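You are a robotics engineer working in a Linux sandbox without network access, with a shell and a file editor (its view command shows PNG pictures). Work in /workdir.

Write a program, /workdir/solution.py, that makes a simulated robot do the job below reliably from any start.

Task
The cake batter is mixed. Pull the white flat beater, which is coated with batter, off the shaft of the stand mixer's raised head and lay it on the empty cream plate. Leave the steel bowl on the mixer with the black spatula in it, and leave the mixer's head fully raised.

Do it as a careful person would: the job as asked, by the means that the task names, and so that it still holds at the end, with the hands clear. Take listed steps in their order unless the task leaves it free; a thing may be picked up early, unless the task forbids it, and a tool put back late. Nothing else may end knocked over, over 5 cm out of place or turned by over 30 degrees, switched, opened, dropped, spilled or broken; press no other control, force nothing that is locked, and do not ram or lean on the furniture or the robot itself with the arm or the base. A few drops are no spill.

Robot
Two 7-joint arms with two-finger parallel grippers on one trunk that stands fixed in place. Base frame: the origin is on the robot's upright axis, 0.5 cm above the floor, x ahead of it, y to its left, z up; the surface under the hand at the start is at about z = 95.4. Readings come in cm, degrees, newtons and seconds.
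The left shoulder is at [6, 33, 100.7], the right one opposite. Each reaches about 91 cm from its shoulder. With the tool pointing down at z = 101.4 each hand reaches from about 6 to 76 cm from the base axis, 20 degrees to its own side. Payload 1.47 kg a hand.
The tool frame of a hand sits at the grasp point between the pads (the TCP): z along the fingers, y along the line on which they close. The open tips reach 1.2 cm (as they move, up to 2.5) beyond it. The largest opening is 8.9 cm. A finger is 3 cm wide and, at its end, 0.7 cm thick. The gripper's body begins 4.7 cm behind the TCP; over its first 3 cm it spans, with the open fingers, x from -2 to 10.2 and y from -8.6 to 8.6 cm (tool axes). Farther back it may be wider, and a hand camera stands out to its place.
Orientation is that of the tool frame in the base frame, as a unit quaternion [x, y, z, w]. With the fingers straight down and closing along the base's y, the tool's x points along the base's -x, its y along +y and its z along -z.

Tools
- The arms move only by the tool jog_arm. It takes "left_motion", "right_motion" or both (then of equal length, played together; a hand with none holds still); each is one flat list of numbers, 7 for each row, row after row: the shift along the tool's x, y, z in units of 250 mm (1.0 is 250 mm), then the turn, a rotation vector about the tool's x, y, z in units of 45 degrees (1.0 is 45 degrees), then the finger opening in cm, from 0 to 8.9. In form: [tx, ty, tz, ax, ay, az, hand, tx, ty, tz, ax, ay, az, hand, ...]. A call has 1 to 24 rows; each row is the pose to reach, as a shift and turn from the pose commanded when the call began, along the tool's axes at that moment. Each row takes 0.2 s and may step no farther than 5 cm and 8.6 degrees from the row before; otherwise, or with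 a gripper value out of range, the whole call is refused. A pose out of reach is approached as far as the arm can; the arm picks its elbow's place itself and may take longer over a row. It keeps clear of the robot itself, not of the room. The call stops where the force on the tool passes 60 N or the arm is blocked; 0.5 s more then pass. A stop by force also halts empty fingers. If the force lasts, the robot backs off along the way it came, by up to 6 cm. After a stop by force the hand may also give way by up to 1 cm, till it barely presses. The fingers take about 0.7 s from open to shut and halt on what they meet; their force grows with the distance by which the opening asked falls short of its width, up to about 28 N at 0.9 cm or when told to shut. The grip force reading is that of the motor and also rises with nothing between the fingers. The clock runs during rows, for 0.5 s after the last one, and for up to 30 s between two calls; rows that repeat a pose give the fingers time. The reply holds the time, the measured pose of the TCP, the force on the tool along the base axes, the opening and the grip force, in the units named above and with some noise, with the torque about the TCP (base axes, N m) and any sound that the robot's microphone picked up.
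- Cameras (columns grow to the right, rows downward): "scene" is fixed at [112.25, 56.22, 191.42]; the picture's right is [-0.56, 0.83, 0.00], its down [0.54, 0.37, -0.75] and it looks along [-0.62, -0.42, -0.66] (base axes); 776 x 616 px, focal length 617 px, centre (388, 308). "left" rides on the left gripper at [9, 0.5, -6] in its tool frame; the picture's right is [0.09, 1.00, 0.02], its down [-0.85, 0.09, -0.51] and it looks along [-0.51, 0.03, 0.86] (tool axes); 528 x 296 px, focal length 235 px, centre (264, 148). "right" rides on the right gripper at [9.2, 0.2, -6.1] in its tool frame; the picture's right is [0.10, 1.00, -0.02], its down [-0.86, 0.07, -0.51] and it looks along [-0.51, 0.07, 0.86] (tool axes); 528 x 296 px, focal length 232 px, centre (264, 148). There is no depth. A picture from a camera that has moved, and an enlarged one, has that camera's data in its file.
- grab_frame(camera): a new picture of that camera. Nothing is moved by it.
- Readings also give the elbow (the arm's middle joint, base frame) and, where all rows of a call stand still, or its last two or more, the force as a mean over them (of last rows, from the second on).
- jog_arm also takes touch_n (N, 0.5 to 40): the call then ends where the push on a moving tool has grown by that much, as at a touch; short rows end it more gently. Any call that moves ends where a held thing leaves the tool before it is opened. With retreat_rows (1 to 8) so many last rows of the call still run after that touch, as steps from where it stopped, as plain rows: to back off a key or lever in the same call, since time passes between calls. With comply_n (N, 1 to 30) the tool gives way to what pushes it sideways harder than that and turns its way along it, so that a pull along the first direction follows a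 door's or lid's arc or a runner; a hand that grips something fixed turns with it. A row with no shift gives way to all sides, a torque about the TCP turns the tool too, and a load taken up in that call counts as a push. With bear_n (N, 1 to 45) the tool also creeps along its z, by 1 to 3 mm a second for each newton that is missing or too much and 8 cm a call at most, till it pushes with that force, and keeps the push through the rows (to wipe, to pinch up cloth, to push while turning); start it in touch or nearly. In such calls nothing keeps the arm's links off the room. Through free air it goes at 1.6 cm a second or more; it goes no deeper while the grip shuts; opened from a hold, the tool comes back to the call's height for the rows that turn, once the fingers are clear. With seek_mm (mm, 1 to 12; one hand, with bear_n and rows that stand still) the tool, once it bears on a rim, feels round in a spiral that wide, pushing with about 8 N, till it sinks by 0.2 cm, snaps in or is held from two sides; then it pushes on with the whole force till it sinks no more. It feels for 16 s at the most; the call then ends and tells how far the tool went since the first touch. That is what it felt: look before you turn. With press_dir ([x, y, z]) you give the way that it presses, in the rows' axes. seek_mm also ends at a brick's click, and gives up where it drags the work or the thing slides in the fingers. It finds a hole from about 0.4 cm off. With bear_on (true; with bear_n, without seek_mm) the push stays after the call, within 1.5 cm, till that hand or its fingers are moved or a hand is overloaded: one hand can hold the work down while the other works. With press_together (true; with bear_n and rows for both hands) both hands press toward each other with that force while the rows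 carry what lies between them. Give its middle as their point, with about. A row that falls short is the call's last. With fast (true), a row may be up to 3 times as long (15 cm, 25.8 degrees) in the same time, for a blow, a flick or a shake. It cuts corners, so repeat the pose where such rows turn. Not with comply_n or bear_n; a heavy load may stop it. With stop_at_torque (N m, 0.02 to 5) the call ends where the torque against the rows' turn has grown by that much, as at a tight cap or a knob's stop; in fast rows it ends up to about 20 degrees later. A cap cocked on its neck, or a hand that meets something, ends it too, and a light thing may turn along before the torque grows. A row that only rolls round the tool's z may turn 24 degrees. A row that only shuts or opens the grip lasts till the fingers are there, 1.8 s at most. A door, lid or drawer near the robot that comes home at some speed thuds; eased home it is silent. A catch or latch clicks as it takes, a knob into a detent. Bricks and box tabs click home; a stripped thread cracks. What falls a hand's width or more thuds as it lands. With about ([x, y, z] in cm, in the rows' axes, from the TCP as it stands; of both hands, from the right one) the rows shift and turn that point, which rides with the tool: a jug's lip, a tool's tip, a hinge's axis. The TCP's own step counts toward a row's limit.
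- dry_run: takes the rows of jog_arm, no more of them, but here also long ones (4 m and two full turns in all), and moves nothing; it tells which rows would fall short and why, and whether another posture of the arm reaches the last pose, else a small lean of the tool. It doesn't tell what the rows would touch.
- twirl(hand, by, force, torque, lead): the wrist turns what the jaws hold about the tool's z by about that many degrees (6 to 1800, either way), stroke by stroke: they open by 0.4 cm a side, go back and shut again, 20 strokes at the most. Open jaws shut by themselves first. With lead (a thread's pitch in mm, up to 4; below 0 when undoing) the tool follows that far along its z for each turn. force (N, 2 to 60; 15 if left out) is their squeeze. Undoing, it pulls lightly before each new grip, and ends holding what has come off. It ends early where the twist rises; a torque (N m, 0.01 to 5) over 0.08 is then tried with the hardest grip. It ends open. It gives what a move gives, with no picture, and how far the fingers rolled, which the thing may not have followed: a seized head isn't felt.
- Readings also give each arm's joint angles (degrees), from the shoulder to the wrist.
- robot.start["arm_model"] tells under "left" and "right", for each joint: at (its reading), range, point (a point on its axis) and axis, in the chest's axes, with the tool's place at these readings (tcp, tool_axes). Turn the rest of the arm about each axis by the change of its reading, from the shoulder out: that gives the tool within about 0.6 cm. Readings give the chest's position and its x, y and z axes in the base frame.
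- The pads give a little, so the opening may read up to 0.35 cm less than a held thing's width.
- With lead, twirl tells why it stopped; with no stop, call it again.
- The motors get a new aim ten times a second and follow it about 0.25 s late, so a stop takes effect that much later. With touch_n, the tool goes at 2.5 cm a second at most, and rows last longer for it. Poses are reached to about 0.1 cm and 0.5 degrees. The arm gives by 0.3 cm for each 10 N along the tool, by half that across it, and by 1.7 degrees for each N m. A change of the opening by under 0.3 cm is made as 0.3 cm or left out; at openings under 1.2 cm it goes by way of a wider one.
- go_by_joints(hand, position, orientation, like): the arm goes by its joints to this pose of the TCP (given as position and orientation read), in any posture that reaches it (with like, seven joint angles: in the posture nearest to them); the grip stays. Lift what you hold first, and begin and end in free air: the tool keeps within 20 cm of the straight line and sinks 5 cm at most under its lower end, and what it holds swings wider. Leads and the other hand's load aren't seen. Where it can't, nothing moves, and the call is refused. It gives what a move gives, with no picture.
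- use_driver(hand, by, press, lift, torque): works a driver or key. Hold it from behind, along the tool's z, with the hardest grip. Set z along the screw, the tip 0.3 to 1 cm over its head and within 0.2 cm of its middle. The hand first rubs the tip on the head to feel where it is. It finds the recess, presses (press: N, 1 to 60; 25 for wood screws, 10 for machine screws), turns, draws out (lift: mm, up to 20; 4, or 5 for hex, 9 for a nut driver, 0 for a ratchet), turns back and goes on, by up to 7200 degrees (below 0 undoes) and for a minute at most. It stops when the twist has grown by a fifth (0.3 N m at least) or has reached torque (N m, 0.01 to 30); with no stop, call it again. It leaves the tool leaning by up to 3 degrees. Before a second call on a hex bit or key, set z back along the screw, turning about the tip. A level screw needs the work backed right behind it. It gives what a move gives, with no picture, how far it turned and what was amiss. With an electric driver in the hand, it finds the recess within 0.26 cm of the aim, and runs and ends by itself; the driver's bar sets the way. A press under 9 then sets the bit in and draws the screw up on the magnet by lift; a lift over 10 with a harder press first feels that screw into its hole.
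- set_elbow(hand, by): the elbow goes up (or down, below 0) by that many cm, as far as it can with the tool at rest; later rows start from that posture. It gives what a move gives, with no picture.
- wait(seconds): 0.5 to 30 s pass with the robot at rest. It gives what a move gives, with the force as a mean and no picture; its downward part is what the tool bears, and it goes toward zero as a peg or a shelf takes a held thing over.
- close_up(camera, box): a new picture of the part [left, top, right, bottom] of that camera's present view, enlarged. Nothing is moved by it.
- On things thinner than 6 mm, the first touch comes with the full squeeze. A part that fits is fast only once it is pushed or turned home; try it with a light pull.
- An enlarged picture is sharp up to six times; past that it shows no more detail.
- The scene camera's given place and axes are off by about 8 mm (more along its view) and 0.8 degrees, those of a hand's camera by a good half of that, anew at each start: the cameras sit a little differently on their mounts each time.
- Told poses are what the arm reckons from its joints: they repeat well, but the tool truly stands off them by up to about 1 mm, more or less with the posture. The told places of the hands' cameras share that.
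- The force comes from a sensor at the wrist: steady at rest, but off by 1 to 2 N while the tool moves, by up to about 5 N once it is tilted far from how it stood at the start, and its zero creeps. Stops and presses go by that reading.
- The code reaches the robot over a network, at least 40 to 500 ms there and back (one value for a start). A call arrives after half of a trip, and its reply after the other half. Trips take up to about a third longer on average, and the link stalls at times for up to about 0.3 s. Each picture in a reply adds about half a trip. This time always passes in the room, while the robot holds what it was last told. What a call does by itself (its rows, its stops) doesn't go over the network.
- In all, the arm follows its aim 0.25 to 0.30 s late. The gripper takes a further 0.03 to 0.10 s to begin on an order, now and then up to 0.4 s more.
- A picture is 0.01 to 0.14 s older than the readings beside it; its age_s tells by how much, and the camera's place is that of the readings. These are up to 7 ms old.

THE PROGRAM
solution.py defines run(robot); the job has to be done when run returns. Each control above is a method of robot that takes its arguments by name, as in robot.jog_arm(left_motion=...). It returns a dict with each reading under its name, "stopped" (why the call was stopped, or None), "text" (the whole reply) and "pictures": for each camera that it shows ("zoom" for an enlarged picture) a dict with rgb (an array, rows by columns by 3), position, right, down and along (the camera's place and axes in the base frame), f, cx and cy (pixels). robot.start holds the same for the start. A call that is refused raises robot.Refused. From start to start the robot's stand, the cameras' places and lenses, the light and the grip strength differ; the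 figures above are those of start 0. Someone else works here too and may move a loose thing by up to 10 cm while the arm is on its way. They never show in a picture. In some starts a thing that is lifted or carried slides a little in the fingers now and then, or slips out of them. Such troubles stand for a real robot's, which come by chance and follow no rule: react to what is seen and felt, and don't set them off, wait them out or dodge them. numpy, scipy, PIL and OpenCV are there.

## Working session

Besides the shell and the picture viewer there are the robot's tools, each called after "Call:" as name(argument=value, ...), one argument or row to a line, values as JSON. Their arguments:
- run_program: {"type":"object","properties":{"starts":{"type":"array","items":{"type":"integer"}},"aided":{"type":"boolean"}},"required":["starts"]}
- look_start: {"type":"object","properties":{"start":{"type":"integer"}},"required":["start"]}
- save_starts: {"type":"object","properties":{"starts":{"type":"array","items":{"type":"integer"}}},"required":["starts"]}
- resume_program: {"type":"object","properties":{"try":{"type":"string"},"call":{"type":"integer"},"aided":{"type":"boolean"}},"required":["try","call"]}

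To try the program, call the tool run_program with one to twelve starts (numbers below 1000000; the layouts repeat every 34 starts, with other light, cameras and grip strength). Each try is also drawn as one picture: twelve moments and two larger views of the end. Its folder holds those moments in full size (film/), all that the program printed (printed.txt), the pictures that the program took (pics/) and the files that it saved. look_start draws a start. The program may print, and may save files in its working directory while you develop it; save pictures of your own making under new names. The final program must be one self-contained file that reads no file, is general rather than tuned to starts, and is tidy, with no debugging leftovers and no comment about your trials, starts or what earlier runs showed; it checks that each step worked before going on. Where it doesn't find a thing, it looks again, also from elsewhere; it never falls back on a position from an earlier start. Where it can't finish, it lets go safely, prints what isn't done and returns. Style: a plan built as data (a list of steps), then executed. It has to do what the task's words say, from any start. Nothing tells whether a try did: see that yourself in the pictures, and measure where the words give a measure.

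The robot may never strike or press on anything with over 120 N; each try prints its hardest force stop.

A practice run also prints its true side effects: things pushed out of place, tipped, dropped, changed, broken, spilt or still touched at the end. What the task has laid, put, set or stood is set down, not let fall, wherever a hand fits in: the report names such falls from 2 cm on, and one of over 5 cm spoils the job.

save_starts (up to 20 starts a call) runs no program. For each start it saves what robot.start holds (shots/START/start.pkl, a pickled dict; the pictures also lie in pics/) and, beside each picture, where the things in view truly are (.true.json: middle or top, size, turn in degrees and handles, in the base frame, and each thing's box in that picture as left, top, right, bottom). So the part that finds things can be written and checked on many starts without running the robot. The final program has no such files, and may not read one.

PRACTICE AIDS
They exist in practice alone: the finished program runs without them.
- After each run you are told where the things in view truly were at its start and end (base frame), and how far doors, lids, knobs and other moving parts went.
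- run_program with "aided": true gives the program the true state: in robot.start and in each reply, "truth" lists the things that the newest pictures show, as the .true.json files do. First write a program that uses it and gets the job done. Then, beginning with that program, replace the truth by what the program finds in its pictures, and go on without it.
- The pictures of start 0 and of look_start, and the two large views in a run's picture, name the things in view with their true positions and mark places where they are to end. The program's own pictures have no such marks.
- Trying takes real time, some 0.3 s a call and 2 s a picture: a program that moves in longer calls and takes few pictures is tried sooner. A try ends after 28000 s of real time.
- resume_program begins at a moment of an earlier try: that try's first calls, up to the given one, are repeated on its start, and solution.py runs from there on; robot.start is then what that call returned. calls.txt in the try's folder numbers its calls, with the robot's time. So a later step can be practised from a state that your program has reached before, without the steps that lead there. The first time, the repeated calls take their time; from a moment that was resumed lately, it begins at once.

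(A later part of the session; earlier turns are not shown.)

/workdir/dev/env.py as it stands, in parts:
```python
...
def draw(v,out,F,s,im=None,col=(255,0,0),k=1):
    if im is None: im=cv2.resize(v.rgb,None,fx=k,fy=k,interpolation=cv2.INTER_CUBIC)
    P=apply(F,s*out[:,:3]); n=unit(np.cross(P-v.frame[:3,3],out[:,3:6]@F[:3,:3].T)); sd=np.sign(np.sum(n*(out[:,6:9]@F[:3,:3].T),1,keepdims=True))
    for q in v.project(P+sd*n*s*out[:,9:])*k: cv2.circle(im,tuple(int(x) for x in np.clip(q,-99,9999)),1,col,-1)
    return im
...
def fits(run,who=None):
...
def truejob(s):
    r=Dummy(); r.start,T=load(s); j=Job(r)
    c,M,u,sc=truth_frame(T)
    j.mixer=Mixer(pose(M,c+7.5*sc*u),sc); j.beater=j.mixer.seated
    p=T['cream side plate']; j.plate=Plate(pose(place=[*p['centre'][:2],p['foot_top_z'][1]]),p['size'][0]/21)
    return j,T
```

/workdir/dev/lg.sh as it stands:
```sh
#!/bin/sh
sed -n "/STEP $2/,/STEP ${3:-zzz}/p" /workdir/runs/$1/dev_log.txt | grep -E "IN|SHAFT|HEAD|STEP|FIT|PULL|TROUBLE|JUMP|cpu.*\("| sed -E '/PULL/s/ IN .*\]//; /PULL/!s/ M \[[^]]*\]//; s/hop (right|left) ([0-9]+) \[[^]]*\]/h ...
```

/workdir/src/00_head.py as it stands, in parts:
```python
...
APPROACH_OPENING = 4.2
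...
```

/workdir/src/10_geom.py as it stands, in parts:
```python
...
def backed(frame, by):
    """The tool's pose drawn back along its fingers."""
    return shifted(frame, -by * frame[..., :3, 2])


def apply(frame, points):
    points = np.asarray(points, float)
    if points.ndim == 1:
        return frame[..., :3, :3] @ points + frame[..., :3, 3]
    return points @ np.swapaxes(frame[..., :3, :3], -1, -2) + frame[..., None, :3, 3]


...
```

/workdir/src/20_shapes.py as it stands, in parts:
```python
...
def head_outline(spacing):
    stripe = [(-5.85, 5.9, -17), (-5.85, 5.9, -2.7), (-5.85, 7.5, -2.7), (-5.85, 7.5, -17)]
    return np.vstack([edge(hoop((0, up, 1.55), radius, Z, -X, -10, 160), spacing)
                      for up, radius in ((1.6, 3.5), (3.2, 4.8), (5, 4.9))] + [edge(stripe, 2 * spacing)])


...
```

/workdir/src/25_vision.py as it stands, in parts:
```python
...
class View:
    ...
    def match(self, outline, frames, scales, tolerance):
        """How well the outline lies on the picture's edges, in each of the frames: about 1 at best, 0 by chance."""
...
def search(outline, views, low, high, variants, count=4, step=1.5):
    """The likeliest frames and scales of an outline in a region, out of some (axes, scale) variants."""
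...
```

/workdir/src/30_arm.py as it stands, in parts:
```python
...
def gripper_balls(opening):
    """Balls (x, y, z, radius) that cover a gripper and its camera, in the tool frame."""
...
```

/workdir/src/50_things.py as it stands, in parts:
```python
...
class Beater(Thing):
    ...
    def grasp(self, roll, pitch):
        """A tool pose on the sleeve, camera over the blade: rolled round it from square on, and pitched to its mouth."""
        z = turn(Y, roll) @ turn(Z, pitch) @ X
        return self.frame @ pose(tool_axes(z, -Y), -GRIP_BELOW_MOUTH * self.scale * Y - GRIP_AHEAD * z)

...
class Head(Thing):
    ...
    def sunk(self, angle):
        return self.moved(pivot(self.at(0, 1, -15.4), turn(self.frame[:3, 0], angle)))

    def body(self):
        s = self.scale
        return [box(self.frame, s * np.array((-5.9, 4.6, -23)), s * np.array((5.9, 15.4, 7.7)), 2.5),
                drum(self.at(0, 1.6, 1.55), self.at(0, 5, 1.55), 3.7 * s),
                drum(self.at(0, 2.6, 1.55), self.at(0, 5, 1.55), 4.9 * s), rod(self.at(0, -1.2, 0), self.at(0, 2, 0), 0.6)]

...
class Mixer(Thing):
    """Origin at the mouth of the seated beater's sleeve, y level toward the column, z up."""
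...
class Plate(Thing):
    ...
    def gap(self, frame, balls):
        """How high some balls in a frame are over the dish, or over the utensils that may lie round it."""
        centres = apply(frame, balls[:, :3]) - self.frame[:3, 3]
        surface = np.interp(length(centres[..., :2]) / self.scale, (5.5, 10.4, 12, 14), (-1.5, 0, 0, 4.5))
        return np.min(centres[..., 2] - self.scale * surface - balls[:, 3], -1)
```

```bash
cd /workdir && cat > dev/shaft.py <<'E'
import sys,glob,re
for d in sorted(sum((glob.glob('/workdir/runs/'+a+'*') for a in sys.argv[1:]),[])):
    sh=0; out=[]; on=False
    for l in open(d+'/dev_log.txt'):
        m=re.search(r'SHAFT (-?[\d.]+)',l)
        if m: sh=float(m.group(1))
        if l.startswith('STEP pull'): out.append('[%.1f]'%sh); on=True
        elif l.startswith('STEP'): on=False
        m=re.search(r'cpu .* (\(.*\))',l)
        if m: g=m.group(1)
        m=re.search(r'PULL d \[(.*?)\] F \[(.*?)\]',l)
        if m and on:
            p=[float(x) for x in m.group(1).split()]; F=[float(x) for x in m.group(2).split()]
            out.append('%d/%.0f,%.0f/%.0f'%(round(p[0]*100),F[0],F[1],sh)+('P' if 'pop' in l else ''))
            if 'pop' in l: on=False
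    print(d[-3:],g,*out[:1],*out[1:][-9:],'=%.1f'%sh)
E
python3 dev/shaft.py 039 040
```

```text
204 (24, 6) [-1.0] 0/7,9/-1 0/8,11/-1 1/6,12/-1 1/6,14/-1 -4/6,13/5 -4/7,16/5 -7/4,14/7 -7/5,16/7 12/-4,-0/-5P =-4.9
205 (24, 6) [-0.3] 0/5,6/-0 0/4,6/-0 0/6,9/-0 -2/7,11/2 -5/6,12/4 -7/6,13/6 -7/4,13/6 -10/4,13/6 -9/-4,0/6P =5.9
207 (24, 6) [-0.1] 0/8,9/0 0/5,8/0 -2/8,12/1 -5/7,12/3 -5/4,12/3 -7/6,12/5 -6/4,13/5 -6/-2,3/5 18/0,-0/4P =4.0
208 (30, 6) [-0.1] 1/7,9/0 1/6,9/0 1/5,10/0 1/7,14/0 1/6,15/0 1/6,17/0 1/7,18/1 -1/3,15/2 36/0,-0/1P =1.1
209 (30, 0) [-1.2] 0/3,3/-1 0/5,4/-1 0/7,8/-1 0/6,9/-1 0/7,11/-1 0/6,12/-0 0/4,12/-0 1/4,12/-0 18/-1,-3/-0P =-0.4
210 (30, 6) [-0.4] 0/6,9/-0 0/8,10/-0 1/6,11/-0 0/7,13/-0 1/7,14/-0 1/6,16/-0 0/6,17/0 1/4,15/1 51/0,-0/0P =0.5
211 (30, 6) [-0.3] 0/6,8/-0 0/9,13/0 0/8,14/1 0/6,14/1 0/7,17/1 -3/4,15/3 -5/1,11/7 -2/-2,5/7 14/0,-0/6P =5.9
212 (36, 6) [-0.2] 0/3,5/-0 0/4,7/-0 -2/6,9/1 -9/5,11/4 -10/4,11/5 -12/4,11/5 -13/4,11/6 -16/-3,1/6P =5.8
213 (30, 0) [0.0] 0/5,7/0 0/4,8/0 0/6,11/0 -1/7,13/0 0/6,15/0 0/5,16/0 -1/5,15/1 -1/6,17/1 16/-0,0/0P =0.0
214 (30, 6) [-0.2] 0/8,11/0 0/6,12/0 0/6,13/0 -2/6,15/4 -1/5,14/4 -5/5,15/6 -7/4,14/7 -7/-4,4/7 14/0,-0/5P =5.1
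215 (30, 0) [-1.0] 0/5,3/-1 0/4,3/-1 0/8,8/-1 0/5,8/-1 1/6,10/-1 0/6,12/-0 -2/6,13/3 -5/4,13/4 -4/-3,1/4P =4.5
216 (24, 6) [-0.6] 0/6,7/-0 0/6,9/-0 -1/9,14/1 -3/5,12/4 -2/5,13/4 -7/6,14/8 -10/4,13/10 -9/4,15/10 5/-5,0/-1P =-2.1
217 (30, 6) [-0.1] 0/3,5/-0 -2/6,9/0 -2/5,10/1 -2/6,12/1 -7/6,12/3 -5/5,12/5 -7/-2,1/5P =5.0
218 (30, 0) [-0.5] 0/4,4/-0 0/6,6/-0 0/7,10/-0 0/6,10/-0 1/6,12/-0 1/5,12/1 -3/6,13/2 -3/4,13/2 18/0,-2/2P =2.5
219 (42, 6) [0.7] -3/7,7/2 -3/7,9/2 -3/6,10/3 -3/7,11/3 -7/6,12/6 -6/3,11/6 -10/5,12/9 -9/-5,2/7 6/-0,-0/7P =6.8
220 (30, 6) [-0.2] -1/3,8/0 -1/6,11/0 -1/6,12/0 -1/6,14/0 -1/6,15/0 -2/5,16/0 1/3,14/0 0/5,16/1 24/0,0/-0P =-0.1
221 (30, 6) [-0.3] 0/4,4/-0 0/5,6/-0 0/7,9/-0 0/6,10/-0 0/7,12/0 -2/6,12/0 -2/4,13/1 0/4,13/1 0/-2,-0/0P =0.3
222 (24, 6) [-0.1] 0/8,8/0 0/6,8/0 -1/7,10/1 -1/7,12/1 -2/5,11/3 -4/5,12/4 -5/6,12/5 -4/-3,3/5 -5/-3,-0/5P =4.1
223 (30, 0) [-0.4] 0/5,6/-0 0/5,7/-0 0/6,9/-0 0/6,10/-0 0/7,14/-0 0/6,15/-0 -2/6,15/4 -2/5,16/4 34/0,0/6P =5.5
238 (24, 6) [-0.7] 0/5,5/-1 0/8,9/-0 0/7,11/-0 -1/7,12/2 -1/6,12/2 -1/4,12/5 -4/5,12/6 -4/-3,3/6 3/-3,0/6P =5.8
239 (24, 6) [-0.2] 0/8,8/0 0/6,8/0 -2/8,11/2 -1/6,11/2 -6/6,13/6 -7/5,13/6 -6/4,13/6 -6/-2,4/6 3/-2,0/6P =5.6
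240 (18, -13) [7.9] 11/0,0/8 14/0,0/8 =7.9
241 (24, 6) [-0.7] -1/9,9/0 -1/6,9/1 -1/6,10/1 -3/6,11/3 -5/5,12/5 -8/5,12/7 -9/4,12/7 -6/-3,3/7 -2/-3,-0/6P =6.2
242 (30, 6) [-0.5] 0/7,6/-0 0/6,7/-0 0/5,8/-0 0/6,10/-0 0/7,14/0 -2/5,14/2 -4/6,14/3 -5/5,14/3 26/-0,-0/4P =3.5
```

```bash
cd /workdir && cat > dev/t.py <<'E'
exec(open('/workdir/dev/env.py').read())
j,T=truejob(2)
for sc in (0.88,0.94,1.0,1.04):
    m=Mixer(j.mixer.frame,sc); B=gripper_balls(APPROACH_OPENING)
    for pitch,back in ((-13,0),(-13,0.5),(-6,0),(0,0),(6,0)):
        print(sc,pitch,back,np.array([gap(m.head.body(),apply(backed(m.seated.grasp(r,pitch),back),B[:,:3]),B[:,3]) for r in range(12,55,6)]))
E
python3 dev/t.py; dev/lg.sh 040_start240 "grip the" "lift" | cut -c1-100
```

```text
0.88 -13 0 [0.73 0.69 0.66 0.63 0.62 0.61 0.6  0.6 ]
0.88 -13 0.5 [0.81 0.75 0.69 0.64 0.6  0.57 0.55 0.53]
0.88 -6 0 [1.11 1.07 1.04 1.02 1.   0.99 0.99 0.98]
0.88 0 0 [1.25 1.25 1.25 1.25 1.25 1.25 1.25 1.25]
0.88 6 0 [1.24 1.24 1.24 1.24 1.24 1.24 1.24 1.24]
0.94 -13 0 [0.85 0.82 0.8  0.79 0.79 0.79 0.79 0.79]
0.94 -13 0.5 [0.87 0.82 0.77 0.74 0.71 0.7  0.69 0.68]
0.94 -6 0 [1.23 1.21 1.19 1.18 1.17 1.17 1.17 1.17]
0.94 0 0 [1.25 1.25 1.25 1.25 1.25 1.25 1.25 1.25]
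0.94 6 0 [1.24 1.24 1.24 1.24 1.24 1.24 1.24 1.24]
1.0 -13 0 [1.   0.98 0.98 0.98 0.98 0.9  0.8  0.71]
1.0 -13 0.5 [0.97 0.93 0.9  0.88 0.87 0.87 0.87 0.87]
1.0 -6 0 [1.27 1.27 1.27 1.27 1.27 1.27 1.27 1.27]
1.0 0 0 [1.25 1.25 1.25 1.25 1.25 1.25 1.25 1.25]
1.0 6 0 [1.24 1.24 1.24 1.24 1.24 1.24 1.24 1.24]
1.04 -13 0 [1.11 1.11 1.11 1.09 0.98 0.87 0.77 0.67]
1.04 -13 0.5 [1.06 1.03 1.01 1.   1.   1.   1.   0.92]
1.04 -6 0 [1.27 1.27 1.27 1.27 1.27 1.27 1.27 1.27]
1.04 0 0 [1.25 1.25 1.25 1.25 1.25 1.25 1.25 1.25]
1.04 6 0 [1.24 1.24 1.24 1.24 1.24 1.24 1.24 1.24]
STEP grip the sleeve t 54.4
    49 l [74.5, 33.74, 130.05] F [-0.9, -0.2, 1.0] w 1.99 27.9 SHAFT -0.1 IN [7.  0.1 3.2] g [0.6 0.
  cpu 0.0 (18, -13)
STEP ease the beater out of its seat t 55.8
    50 PULL d [0. 0. 0.] F [-2.3  4.1  0.6] M [ 0.03 -0.06  0.1 ] w 1.99
    51 PULL d [ 0.    0.01 -0.01] F [-0.5  5.8  1.5] M [ 0.09 -0.02  0.08] w 1.99
    52 PULL d [ 0.01  0.01 -0.01] F [0.7 6.2 1.6] M [0.01 0.03 0.19] w 1.99 HEAD 56.9 SHAFT -0.0
    53 PULL d [ 0.01 -0.01 -0.01] F [-1.4  6.6  0.5] M [-0.01 -0.03  0.22] w 1.99
    54 PULL d [ 0.02  0.   -0.01] F [-1.6  6.7  0.8] M [0.02 0.04 0.28] w 1.99 HEAD 56.8
    55 PULL d [ 0.03  0.01 -0.01] F [-1.3  7.   0.6] M [0.08 0.01 0.28] w 1.99 SHAFT -0.4
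    56 PULL d [ 0.04  0.   -0.01] F [-1.6  6.8  0.3] M [ 0.   -0.03  0.43] w 1.99
    57 PULL d [ 0.04 -0.01 -0.01] F [-1.   6.7 -0.2] M [ 0.12 -0.14  0.59] w 1.99 SHAFT -0.2
    58 PULL d [ 0.05 -0.02 -0.01] F [-0.8  6.6 -0.3] M [ 0.15 -0.07  0.54] w 1.99 SHAFT 0.1
    59 PULL d [ 0.05 -0.03 -0.01] F [-0.4  6.5  0.6] M [ 0.3  -0.25  1.01] w 1.99 SHAFT 0.3
    60 PULL d [ 0.02 -0.08  0.  ] F [-3.9  5.8  0.2] M [ 0.36 -0.09  0.96] w 1.99 SHAFT 1.4
    61 PULL d [ 0.01 -0.1   0.01] F [-1.5  5.6  1. ] M [ 0.33 -0.1   1.05] w 1.99 SHAFT 2.0
    62 PULL d [ 0.01 -0.12  0.  ] F [-3.4  6.4 -0.1] M [ 0.31 -0.24  1.15] w 1.99 SHAFT 2.7
    63 PULL d [-0.01 -0.17 -0.01] F [-1.   6.2 -0.1] M [ 0.28 -0.08  0.85] w 1.99 SHAFT 3.2
    64 PULL d [-0.01 -0.18 -0.  ] F [-3.6  6.1 -0.6] M [ 0.3  -0.18  1.19] w 1.99 SHAFT 3.8
    65 PULL d [ 0.01 -0.25  0.01] F [ 0.7  7.5 -0.2] M [ 0.29 -0.19  0.92] w 1.99 SHAFT 4.5
    66 PULL d [ 0.01 -0.26  0.  ] F [-3.2  6.8 -0.5] M [ 0.33 -0.18  1.09] w 1.99 SHAFT 5.0
    67 PULL d [ 0.01 -0.32 -0.01] F [-3.9  6.2 -0.5] M [ 0.26 -0.13  0.99] w 1.99 SHAFT 5.5
    68 PULL d [-0.06 -0.37 -0.01] F [-1.2  7.   0.5] M [ 0.24 -0.18  1.04] w 1.99 SHAFT 6.1
    69 PULL d [-0.05 -0.4  -0.01] F [-0.2  8.1  0.8] M [0.1  0.05 0.42] w 1.99 HEAD 56.7
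    70 PULL d [-0.04 -0.44 -0.02] F [-0.1  7.9 -0.3] M [ 0.07 -0.04  0.09] w 1.99 SHAFT 6.0
    71 PULL d [-0.04 -0.49 -0.02] F [-0.8  7.6  0.2] M [ 0.09 -0.01  0.16] w 1.99
    72 PULL d [-0.05 -0.53 -0.01] F [0.3 7.5 1.1] M [0.13 0.04 0.13] w 1.99
    73 PULL d [-0.04 -0.53 -0.  ] F [-3.7  6.5 -0. ] M [ 0.13 -0.02  0.16] w 1.99 SHAFT 5.8
    74 PULL d [-0.04 -0.52 -0.01] F [-0.9  7.4  0.2] M [0.1  0.02 0.22] w 1.99 SHAFT 5.6
    75 PULL d [-0.04 -0.51 -0.01] F [-0.8  6.9  0.4] M [0.12 0.07 0.28] w 1.99
    76 PULL d [-0.01 -0.5  -0.01] F [-3.6  7.3 -0.1] M [0.1  0.05 0.22] w 1.99 SHAFT 5.2
    77 PULL d [-0.01 -0.49 -0.02] F [-0.8  8.   1. ] M [0.13 0.07 0.17] w 1.99 SHAFT 5.0
    78 PULL d [-0.05 -0.56  0.  ] F [-1.5  7.5 -1.2] M [0.14 0.08 0.22] w 1.99 HEAD 56.8 SHAFT 7.6
    79 PULL d [-0.03 -0.61  0.  ] F [-1.6  6.4 -0.7] M [ 0.09 -0.05  0.09] w 1.99 HEAD 56.9 SHAFT 8.
    80 PULL d [-0.04 -0.66 -0.  ] F [-1.4  6.8 -0. ] M [ 0.1  -0.05  0.11] w 1.99 HEAD 56.8
    81 PULL d [-0.05 -0.73 -0.02] F [-0.9  6.8  0.7] M [0.11 0.   0.12] w 1.99 SHAFT 7.9
    82 PULL d [-0.04 -1.04 -0.  ] F [-3.   4.8  0.1] M [0.13 0.04 0.02] w 1.99
    83 PULL d [-0.05 -1.14 -0.01] F [-0.9  5.3 -0.3] M [0.12 0.02 0.09] w 1.99
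    84 PULL d [ 0.03 -1.85  0.09] F [0.  0.3 0.1] M [ 0.14  0.07 -0.02] w 1.99 HEAD 57.0 heard: pop
STEP pull the beater off t 112.2
    85 PULL d [ 0.11 -1.94  0.14] F [0.3 0.3 0.1] M [ 0.14  0.07 -0.05] w 1.99
    86 PULL d [ 0.14 -4.39  0.19] F [0.4 0.3 0.1] M [ 0.14  0.06 -0.04] w 1.99
STEP lift the beater clear t 116.2
```

```bash
cd /workdir && cat > dev/t.py <<'E'
exec(open('/workdir/dev/env.py').read())
F=fits('0[34][09]*','find_mixer')[1::2]
ims=[]
A=np.arange(-6,58,0.5)
for f in F:
    m=Mixer(*f['result'][:2]); fr=np.array([m.head.sunk(a).frame for a in A]); o=[]
    for v in f['views']:
        sc=v.match(head_outline(0.5),fr,m.scale,0.2); k=np.argmax(sc); o.append('%5.1f %.2f %.2f |'%(A[k],sc[k],sc[np.abs(A-A[k])>3].max()))
    print(f['run'],*o)
    if len(ims)<6: ims.append(Image.fromarray(draw(f['views'][0],head_outline(0.5),m.head.frame,m.scale,k=1.2)))
print([i.size for i in ims])
ims=[i.resize((634,355)) for i in ims]
m=Image.new('RGB',(3*634,2*355))
for i,im in enumerate(ims): m.paste(im,((i%3)*634,(i//3)*355))
m.save('pics/w1.png')
E
python3 dev/t.py
```

```text
039_start204  -1.0 0.36 0.24 |  -2.0 0.47 0.32 |  50.0 0.08 0.08 |
039_start205  -2.0 0.44 0.20 |  -1.5 0.43 0.26 |  57.5 0.30 0.17 |
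039_start207  -2.0 0.29 0.23 |  -2.5 0.45 0.33 |  34.5 0.11 0.09 |
039_start208  -1.0 0.35 0.20 |  -1.5 0.33 0.23 |   5.5 0.15 0.14 |
039_start209  -1.0 0.41 0.24 |  -1.0 0.38 0.24 |  -3.5 0.38 0.28 |
039_start210  -1.5 0.31 0.16 |  -1.0 0.44 0.26 |  -6.0 0.46 0.37 |
039_start211  -2.0 0.43 0.18 |  -2.0 0.45 0.29 |   1.0 0.24 0.22 |
039_start212  -1.0 0.30 0.17 |  -1.0 0.36 0.21 |  50.5 0.13 0.11 |
039_start213  -1.5 0.42 0.28 |  -1.5 0.44 0.29 |   3.5 0.25 0.24 |
039_start214  -1.0 0.34 0.20 |  -1.5 0.48 0.30 |  38.0 0.10 0.07 |
039_start215  -1.5 0.41 0.27 |  -1.0 0.41 0.28 |  -2.0 0.18 0.18 |
039_start216  -1.5 0.42 0.29 |  -1.0 0.35 0.29 |  38.0 0.14 0.13 |
040_start217  -1.5 0.52 0.28 |  -1.5 0.46 0.29 |  -2.5 0.24 0.22 |
040_start218   0.0 0.40 0.26 |  -1.0 0.42 0.27 |  51.5 0.21 0.19 |
040_start219  -1.5 0.48 0.23 |  -2.0 0.35 0.28 |  45.5 0.13 0.09 |
040_start220  -1.5 0.33 0.19 |  -1.5 0.45 0.32 |  51.0 0.19 0.17 |
040_start221  -0.5 0.40 0.29 |  -1.0 0.42 0.24 |  -3.5 0.15 0.11 |
040_start222  46.5 0.18 0.17 |  -1.5 0.37 0.27 |   1.5 0.11 0.06 |
040_start223   0.5 0.30 0.20 |  -1.5 0.41 0.27 |  25.0 0.18 0.12 |
040_start238  -2.0 0.40 0.21 |  -0.5 0.35 0.28 |  -2.5 0.30 0.29 |
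040_start239  -1.0 0.44 0.20 |  -3.0 0.38 0.18 |   2.0 0.11 0.08 |
040_start240  -1.5 0.42 0.22 |  -2.0 0.34 0.31 |   0.0 0.25 0.24 |
040_start241  -1.5 0.33 0.20 |  -0.5 0.36 0.29 |   0.0 0.32 0.16 |
040_start242  -1.0 0.44 0.20 |  -1.5 0.40 0.26 |  -2.5 0.33 0.30 |
[(634, 355), (634, 355), (634, 355), (634, 355), (634, 355), (634, 355)]
```

View /workdir/pics/w1.png

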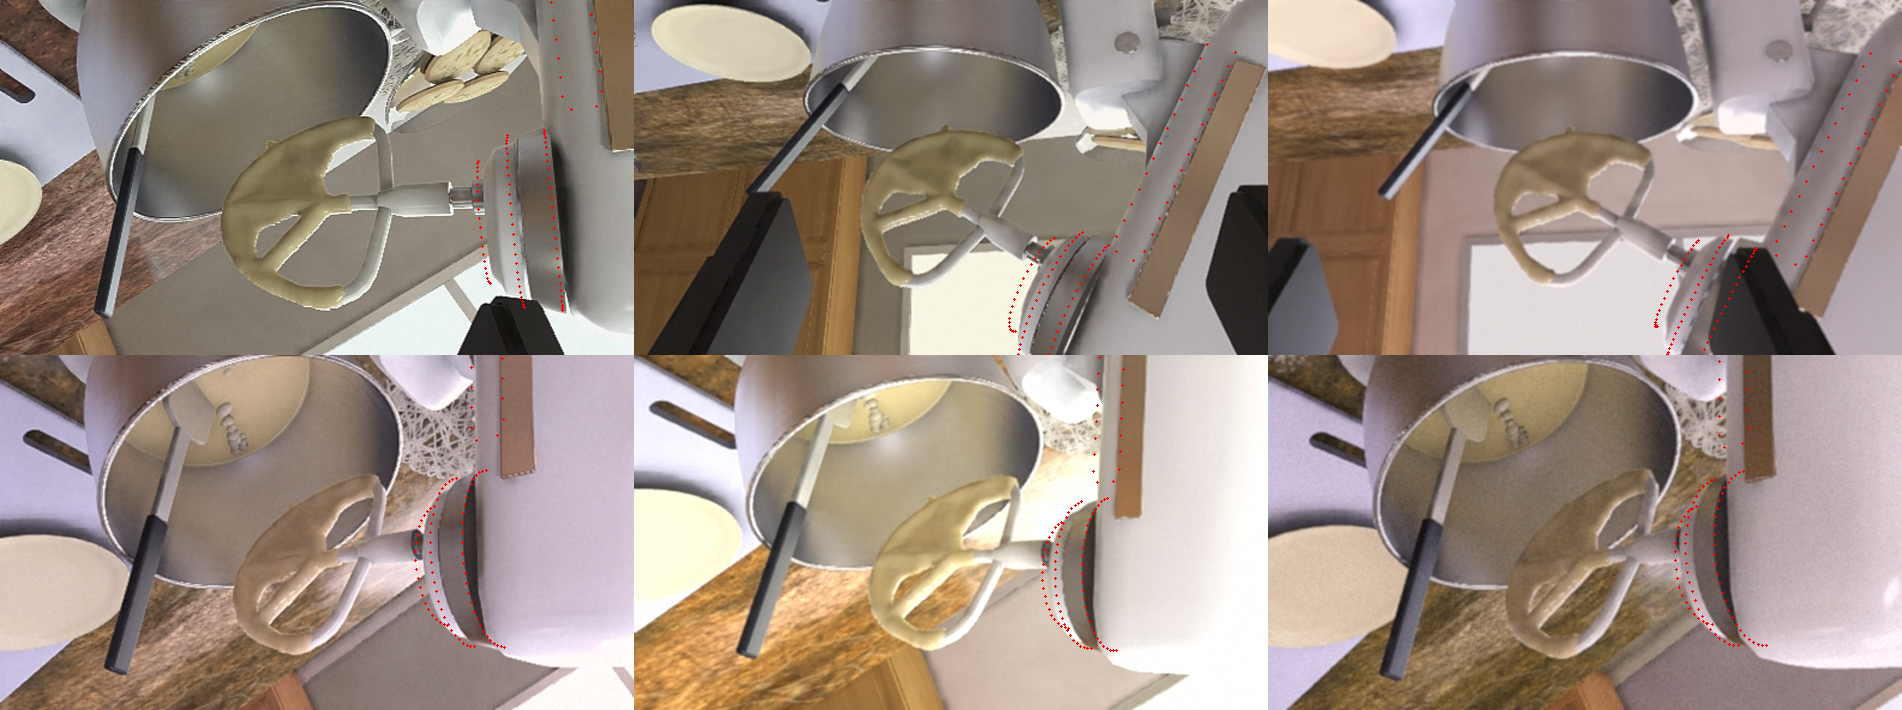

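```bash
cd /workdir && wc -l src/*.py && cat build.sh && cat dev/once.py dev/wrap.py && cat src/00_head.py src/10_geom.py src/20_shapes.py
```

```text
   39 src/00_head.py
   55 src/10_geom.py
   73 src/20_shapes.py
  116 src/25_vision.py
   73 src/30_arm.py
  128 src/40_plan.py
   97 src/50_things.py
  185 src/60_robot.py
  396 src/70_job.py
 1162 total
#!/bin/sh
cd /workdir; cat src/*.py > solution.py; for f in "$@"; do cat dev/$f.py >> solution.py; done; python3 -m py_compile solution.py

ATTEMPTS = 1


# ======== dev logging
import pickle, time
DEV = dict(T={}, fits=[], log=open('dev_log.txt', 'w'), step='')
def dlog(*a):
    print(*a, file=DEV['log'], flush=True)
np.set_printoptions(precision=2, suppress=True, linewidth=200)
_call = Link.call
def call(self, control, **a):
    try: r = _call(self, control, **a)
    except Trouble as e:
        dlog('   REFUSED', e, a.get('like')); raise
    DEV['n'] = DEV.get('n', 0) + 1
    for t in r.get('truth') or []: DEV['T'][t['name']] = t
    h = a.get('hand') or ('left' if 'left_motion' in a else 'right' if 'right_motion' in a else None)
    extra = [x[:60] for x in r['text'].split('\n') if not x.startswith(('left_', 'right_', 'chest', 't:', 'left joints', 'right joints')) and 'of its own' not in x]
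    DEV.setdefault('calls', []).append((DEV['step'], control, a, {k: v for k, v in r.items() if k not in ('pictures',)}))
    now = {t['name']: t for t in r.get('truth') or []}
    job = DEV.get('job')
    if job is not None and h == job.taker.name and 'flat beater' in now:
        P = job.taker.pose; c = apply(np.linalg.inv(P), now['flat beater']['centre'])
        if length(c) < 12: extra = ['IN', c.round(1), 'g', (-P[2, :3]).round(1)] + extra
    for nm, t in now.items():
        c0 = DEV.setdefault('c0', {}).setdefault((nm, tuple(t.get('size', ()))), t['centre'])
        if not any(w in nm for w in ('beater', 'biscuit', 'cookie')) and length(np.subtract(c0, t['centre'])) > 0.6:
            dlog('  TROUBLE? MOVED', nm, c0, t['centre'], 't', r['t']); DEV['c0'][nm, tuple(t.get('size', ()))] = t['centre']
    for nm in ('beater shaft', 'mixer head'):
        if nm in now and now[nm]['now'] != DEV.get(nm): DEV[nm] = now[nm]['now']; extra = [nm.split()[1].upper(), DEV[nm]] + extra
    if control == 'go_by_joints':
        d = np.abs(np.array(r[h + '_joint angles']) - a['like']).max()
        dlog('   .', DEV['n'], 'JUMP' if d > 15 else 'hop', h, '%.0f' % d, np.round(a['like']), r[h + '_position'], r[h + '_gripper_width'], *extra)
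    elif control == 'jog_arm' and ('pull' in DEV['step'] or 'ease' in DEV['step']):
        R = job.mixer.head.frame[:3, :3]; DEV.setdefault('p0', np.array(r[h + '_position']))
        dlog('   ', DEV['n'], 'PULL d', (r[h + '_position'] - DEV['p0']) @ R, 'F', ((r[h + '_contact_force'] - job.rest[:3]) @ R).round(1), 'M', r[h + '_moment'] @ R, 'w', r[h + '_gripper_width'], *extra)
    elif control == 'jog_arm':
        dlog('   ', DEV['n'], h[0], r[h + '_position'], 'F', r[h + '_contact_force'], 'M', r[h + '_moment'], 'w', r[h + '_gripper_width'], r[h + '_grip_force'], *extra)
    elif extra and control == 'wait': dlog('   wait', *extra)
    return r
Link.call = call
_best_fit = best_fit
def best_fit(outline, views, guesses, spread, tolerances, about=None):
    r = _best_fit(outline, views, guesses, spread, tolerances, about)
    import sys
    return record(sys._getframe(1).f_code.co_name, views, r, guesses, about)
def record(who, views, r, guesses, about):
    T = DEV['T']; err = ''
    if 'mixer' in who and 'flat beater' in T:
        m = Mixer(r[0], r[1]); b = T['flat beater']
        err = (m.head.frame[:3, :3].T @ (m.seated.middle() - b['centre']), 'hd %.1f' % (np.degrees(np.arctan2(r[0][1, 0], r[0][0, 0])) - b['yaw'] + 48), 's %.3f' % (r[1] / b['size'][2] * 15.03))
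    elif 'plate' in who:
        err = (r[0][:3, 3],)
        if 'cream side plate' in T:
            p = T['cream side plate']; err = (r[0][:3, 3] - [*p['centre'][:2], p['foot_top_z'][1]], 's %.3f' % (r[1] / p['size'][0] * 21))
    elif who == 'calibrate': err = (r[0][:3, 3],)
    elif who == 'align': err = ((r[0] - guesses[0][0])[:3, 3],)
    elif 'head' not in who:
        F = r[0]; err = (Beater(F, r[1]).middle(), 'n', F[:3, 0])
        if 'flat beater' in T:
            b = T['flat beater']
            err = (F[:3, :3].T @ (Beater(F, r[1]).middle() - b['centre']), 'tilt %.1f' % (np.degrees(np.arccos(-F[2, 1])) - b['tilt']), 'yaw %.1f' % ((np.degrees(np.arctan2(-F[1, 2], -F[0, 2])) - b['yaw'] + 180) % 360 - 180))
    dlog('  FIT', who, r[2], *err)
    DEV['fits'].append(dict(who=who, step=DEV['step'], views=[dict(rgb=v.rgb, slack=v.slack, f=v.f, centre=v.centre, frame=v.frame) for v in views], result=r, T=dict(T), guesses=guesses, about=about, taker=DEV['job'].taker.name, readings={k: v for k, v in DEV['job'].link.readings.items() if k not in ('pictures', 'truth')}))
    return r
def logged(name, step):
    def f(job, *a, **k):
        DEV['step'] = name; DEV['job'] = job; t = time.process_time(); dlog('STEP', name, 't', job.link.readings['t'])
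        try: return step(job, *a, **k)
        except Trouble as e:
            dlog('  TROUBLE', e); raise
        finally:
            dlog('  cpu %.1f' % (time.process_time() - t), job.grip if 'grip' in name else '')
    return f
PLANS = {k: [Step(s.name, logged(s.name, s.action)) for s in v] for k, v in PLANS.items()}
_mh = Job.measure_held
def mh(self):
    DEV['seen'] = []; before = self.taker.held
    _mh(self)
    h = self.taker.held; b = h.moved(self.taker.pose)
    record('measure_held', DEV['seen'], (b.frame, b.scale, np.array([v.match(beater_outline(0.7), b.frame[None], b.scale, 0.25)[0] for v in DEV['seen']])), [(before.frame, before.scale)], None)
    dlog('  FIT   pitch %.0f roll %.0f' % (-np.degrees(np.arctan2(-h.frame[2, 1], -h.frame[0, 1])), np.degrees(np.arcsin(-h.frame[1, 0]))), 'grip at', apply(np.linalg.inv(h.frame), GRIP_AHEAD * Z))
Job.measure_held = mh
PLANS = {k: [Step(s.name, logged(s.name, mh)) if 'is held' in s.name else s for s in v] for k, v in PLANS.items()}
_look = Camera.look
def look(self, *a, **k):
    v = _look(self, *a, **k); DEV.setdefault('seen', []).append(v); return v
Camera.look = look
_run = run
def run(robot):
    try: _run(robot)
    finally: pickle.dump(DEV['fits'], open('fits.pkl', 'wb')); pickle.dump(DEV.get('calls'), open('calls.pkl', 'wb'))
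"""Pull the flat beater off the stand mixer and lay it on the plate.

Things are found by fitting line drawings of them to the edges in the pictures. The mixer's head would sink under the
pull, so one hand steadies it while the other pulls; a hand that has to work alone braces its fingers against the
mixer's hub as it pulls. Lengths are in cm, angles in degrees, forces in N.
"""

from collections import namedtuple
from contextlib import suppress
from functools import cache
from itertools import product

import cv2
import numpy as np
from scipy import ndimage
from scipy.sparse.csgraph import dijkstra
from scipy.spatial.transform import Rotation

FULL_OPENING = 8.9
APPROACH_OPENING = 4.2
GRIP_AHEAD = 1.0  # from the TCP to the middle of the pads
GRIP_BELOW_MOUTH = 1.6
PULL_LENGTH = 3.0
STEADY_FORCE = 18
STEADIED_PULL = 45
LONE_PULL = 7.5  # what the raised head bears by itself
LEVER_PITCH = -13
SIDE_FORCE = {"left": -1.5, "right": 3.8}  # across the head while pulling: the arm then springs straight off the shaft
ARM_STIFFNESS = 28
HOVER = 9
ATTEMPTS = 6

LINK_RADII = (6.5, 7, 6, 6, 6.5, 6.5, 6, 5.5, 5, 4.5, 5, 5.5, 5.5, 5.5)
JOINT_WEIGHTS = np.array([0.6, 1.0, 0.5, 0.7, 0.3, 0.5, 0.25])
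STRAIGHT_ELBOW = 35
TONE_MIX = np.float32([[0.33, 0.8, 0.8], [0.33, 0.8, -0.8], [0.33, -1.6, 0]])
RANDOM = np.random.default_rng(0)


# ---------------------------------------------------------------- geometry

X, Y, Z = np.eye(3)


def unit(v):
    v = np.asarray(v, float)
    return v / np.maximum(np.linalg.norm(v, axis=-1, keepdims=True), 1e-9)


def length(v):
    return np.linalg.norm(v, axis=-1)


def turn(axis, degrees):
    return Rotation.from_rotvec(np.multiply.outer(np.radians(degrees), axis)).as_matrix()


def pose(axes=np.eye(3), place=(0, 0, 0)):
    """A 4 x 4 rigid transform, or a stack of them."""
    axes = np.asarray(axes, float)
    frame = np.zeros(axes.shape[:-2] + (4, 4))
    frame[..., :3, :3], frame[..., :3, 3], frame[..., 3, 3] = axes, place, 1
    return frame


def pivot(point, rotation):
    return pose(rotation, point - rotation @ point)


def tool_axes(z, toward_camera):
    y = unit(np.cross(z, toward_camera))
    return np.c_[np.cross(y, z), y, z]


def shifted(frame, by):
    return pose(frame[..., :3, :3], frame[..., :3, 3] + by)


def backed(frame, by):
    """The tool's pose drawn back along its fingers."""
    return shifted(frame, -by * frame[..., :3, 2])


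def apply(frame, points):
    points = np.asarray(points, float)
    if points.ndim == 1:
        return frame[..., :3, :3] @ points + frame[..., :3, 3]
    return points @ np.swapaxes(frame[..., :3, :3], -1, -2) + frame[..., None, :3, 3]


def span(a, b, count):
    return np.linspace(np.asarray(a, float), np.asarray(b, float), count)


# ---------------------------------------------------------------- drawings of the things, in cm

def resampled(corners, spacing):
    """Evenly spaced points along a line through the corners, and its direction at each."""
    corners = np.array(corners, float)
    run = np.r_[0, np.cumsum(length(np.diff(corners, axis=0)))]
    marks = np.linspace(0, run[-1], max(2, round(run[-1] / spacing)) + 1)
    ends, middles = (np.transpose([np.interp(at, run, c) for c in corners.T])
                     for at in (marks, (marks[1:] + marks[:-1]) / 2))
    return middles, unit(np.diff(ends, axis=0))


def edge(corners, spacing, radius=0.0, away_from=(0, 0, 0)):
    """Outline rows (point, direction, outward, radius) for a sharp edge, or for one side of a round bar."""
    points, directions = resampled(corners, spacing)
    return np.float32(np.c_[points, directions, points - away_from, np.full(len(points), radius)])


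def bar(corners, spacing, radius):
    """Outline rows for both sides of a round bar."""
    return np.vstack([edge(corners, spacing, side * radius, (31, 17, 23)) for side in (-1, 1)])


def hoop(centre, radius, first, second, start=0, end=360):
    angles = np.radians(np.linspace(start, end, 61))[:, None]
    return centre + radius * (np.cos(angles) * first + np.sin(angles) * second)


def moved(frame, outline):
    rows = outline[:, :9].reshape(-1, 3, 3) @ frame[:3, :3].T
    rows[:, 0] += frame[:3, 3]
    return np.float32(np.c_[rows.reshape(-1, 9), outline[:, 9]])


def blade(*corners):
    return [(0, up, side) for side, up in corners]


BLADE_RIM = blade((-6.9, -5.6), (-7.05, -7), (-6.75, -8.75), (-6, -10.45), (-4.85, -12.15), (-3.15, -13.6), (-1.6, -14.35),
                  (0, -14.55), (1.6, -14.3), (3.15, -13.55), (4.75, -12.2), (5.9, -10.45), (6.7, -8.55), (7, -7), (6.85, -5.9))
SHOULDERS = blade((6.65, -5.4), (6, -4.7), (4.95, -4.3), (1.05, -3.8), (-1.05, -3.8), (-4.95, -4.3), (-6, -4.75))
PLATE_RADIUS = 10.4
RAISED_HEAD = pose(turn(X, 33))
SEATED_BEATER = RAISED_HEAD @ pose(turn(Y, -26))
FINGER = np.array([(-1.45, 4.45, -1.2), (-1.45, 4.45, 1.2), (1.45, 4.45, 1.2), (1.45, 5.15, 1.25), (1.45, 5.35, -1.8)])

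FINGERS_OUTLINE = np.vstack([edge(FINGER[k:k + 2] * (1, side, 1), spacing)
                             for side in (-1, 1) for k, spacing in enumerate((0.3, 0.25, 0.12, 0.3))])


def beater_outline(spacing):
    return np.vstack([
        edge(BLADE_RIM, spacing, 0.53, (0, -8, 0)), edge(BLADE_RIM[-3:], spacing, -0.53, (0, -8, 0)),
        bar(SHOULDERS[:4], spacing, 0.35), bar(SHOULDERS[4:], spacing, 0.35),
        bar(blade((0, 0), (0, -2.75)), spacing * 0.7, 1), bar(blade((0, -4.35), (0, -5.8)), spacing, 0.42),
        bar(blade((1.5, -8.55), (4.2, -10.25)), spacing, 0.6), edge(blade((-0.95, 0.15), (0.95, 0.15)), spacing * 0.7),
        edge(blade((-4.45, -7.75), (-2.1, -8.15), (-0.75, -7.7)), spacing)])


def head_outline(spacing):
    stripe = [(-5.85, 5.9, -17), (-5.85, 5.9, -2.7), (-5.85, 7.5, -2.7), (-5.85, 7.5, -17)]
    return np.vstack([edge(hoop((0, up, 1.55), radius, Z, -X, -10, 160), spacing)
                      for up, radius in ((1.6, 3.5), (3.2, 4.8), (5, 4.9))] + [edge(stripe, 2 * spacing)])


def mixer_outline(spacing):
    return np.vstack([moved(SEATED_BEATER, beater_outline(spacing)), edge(hoop((0, -7.7, -12.2), 11, X, Y), 1.6 * spacing)])


def plate_outline(spacing):
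    return edge(hoop((0, 0, 0), PLATE_RADIUS, X, Y), spacing)
```

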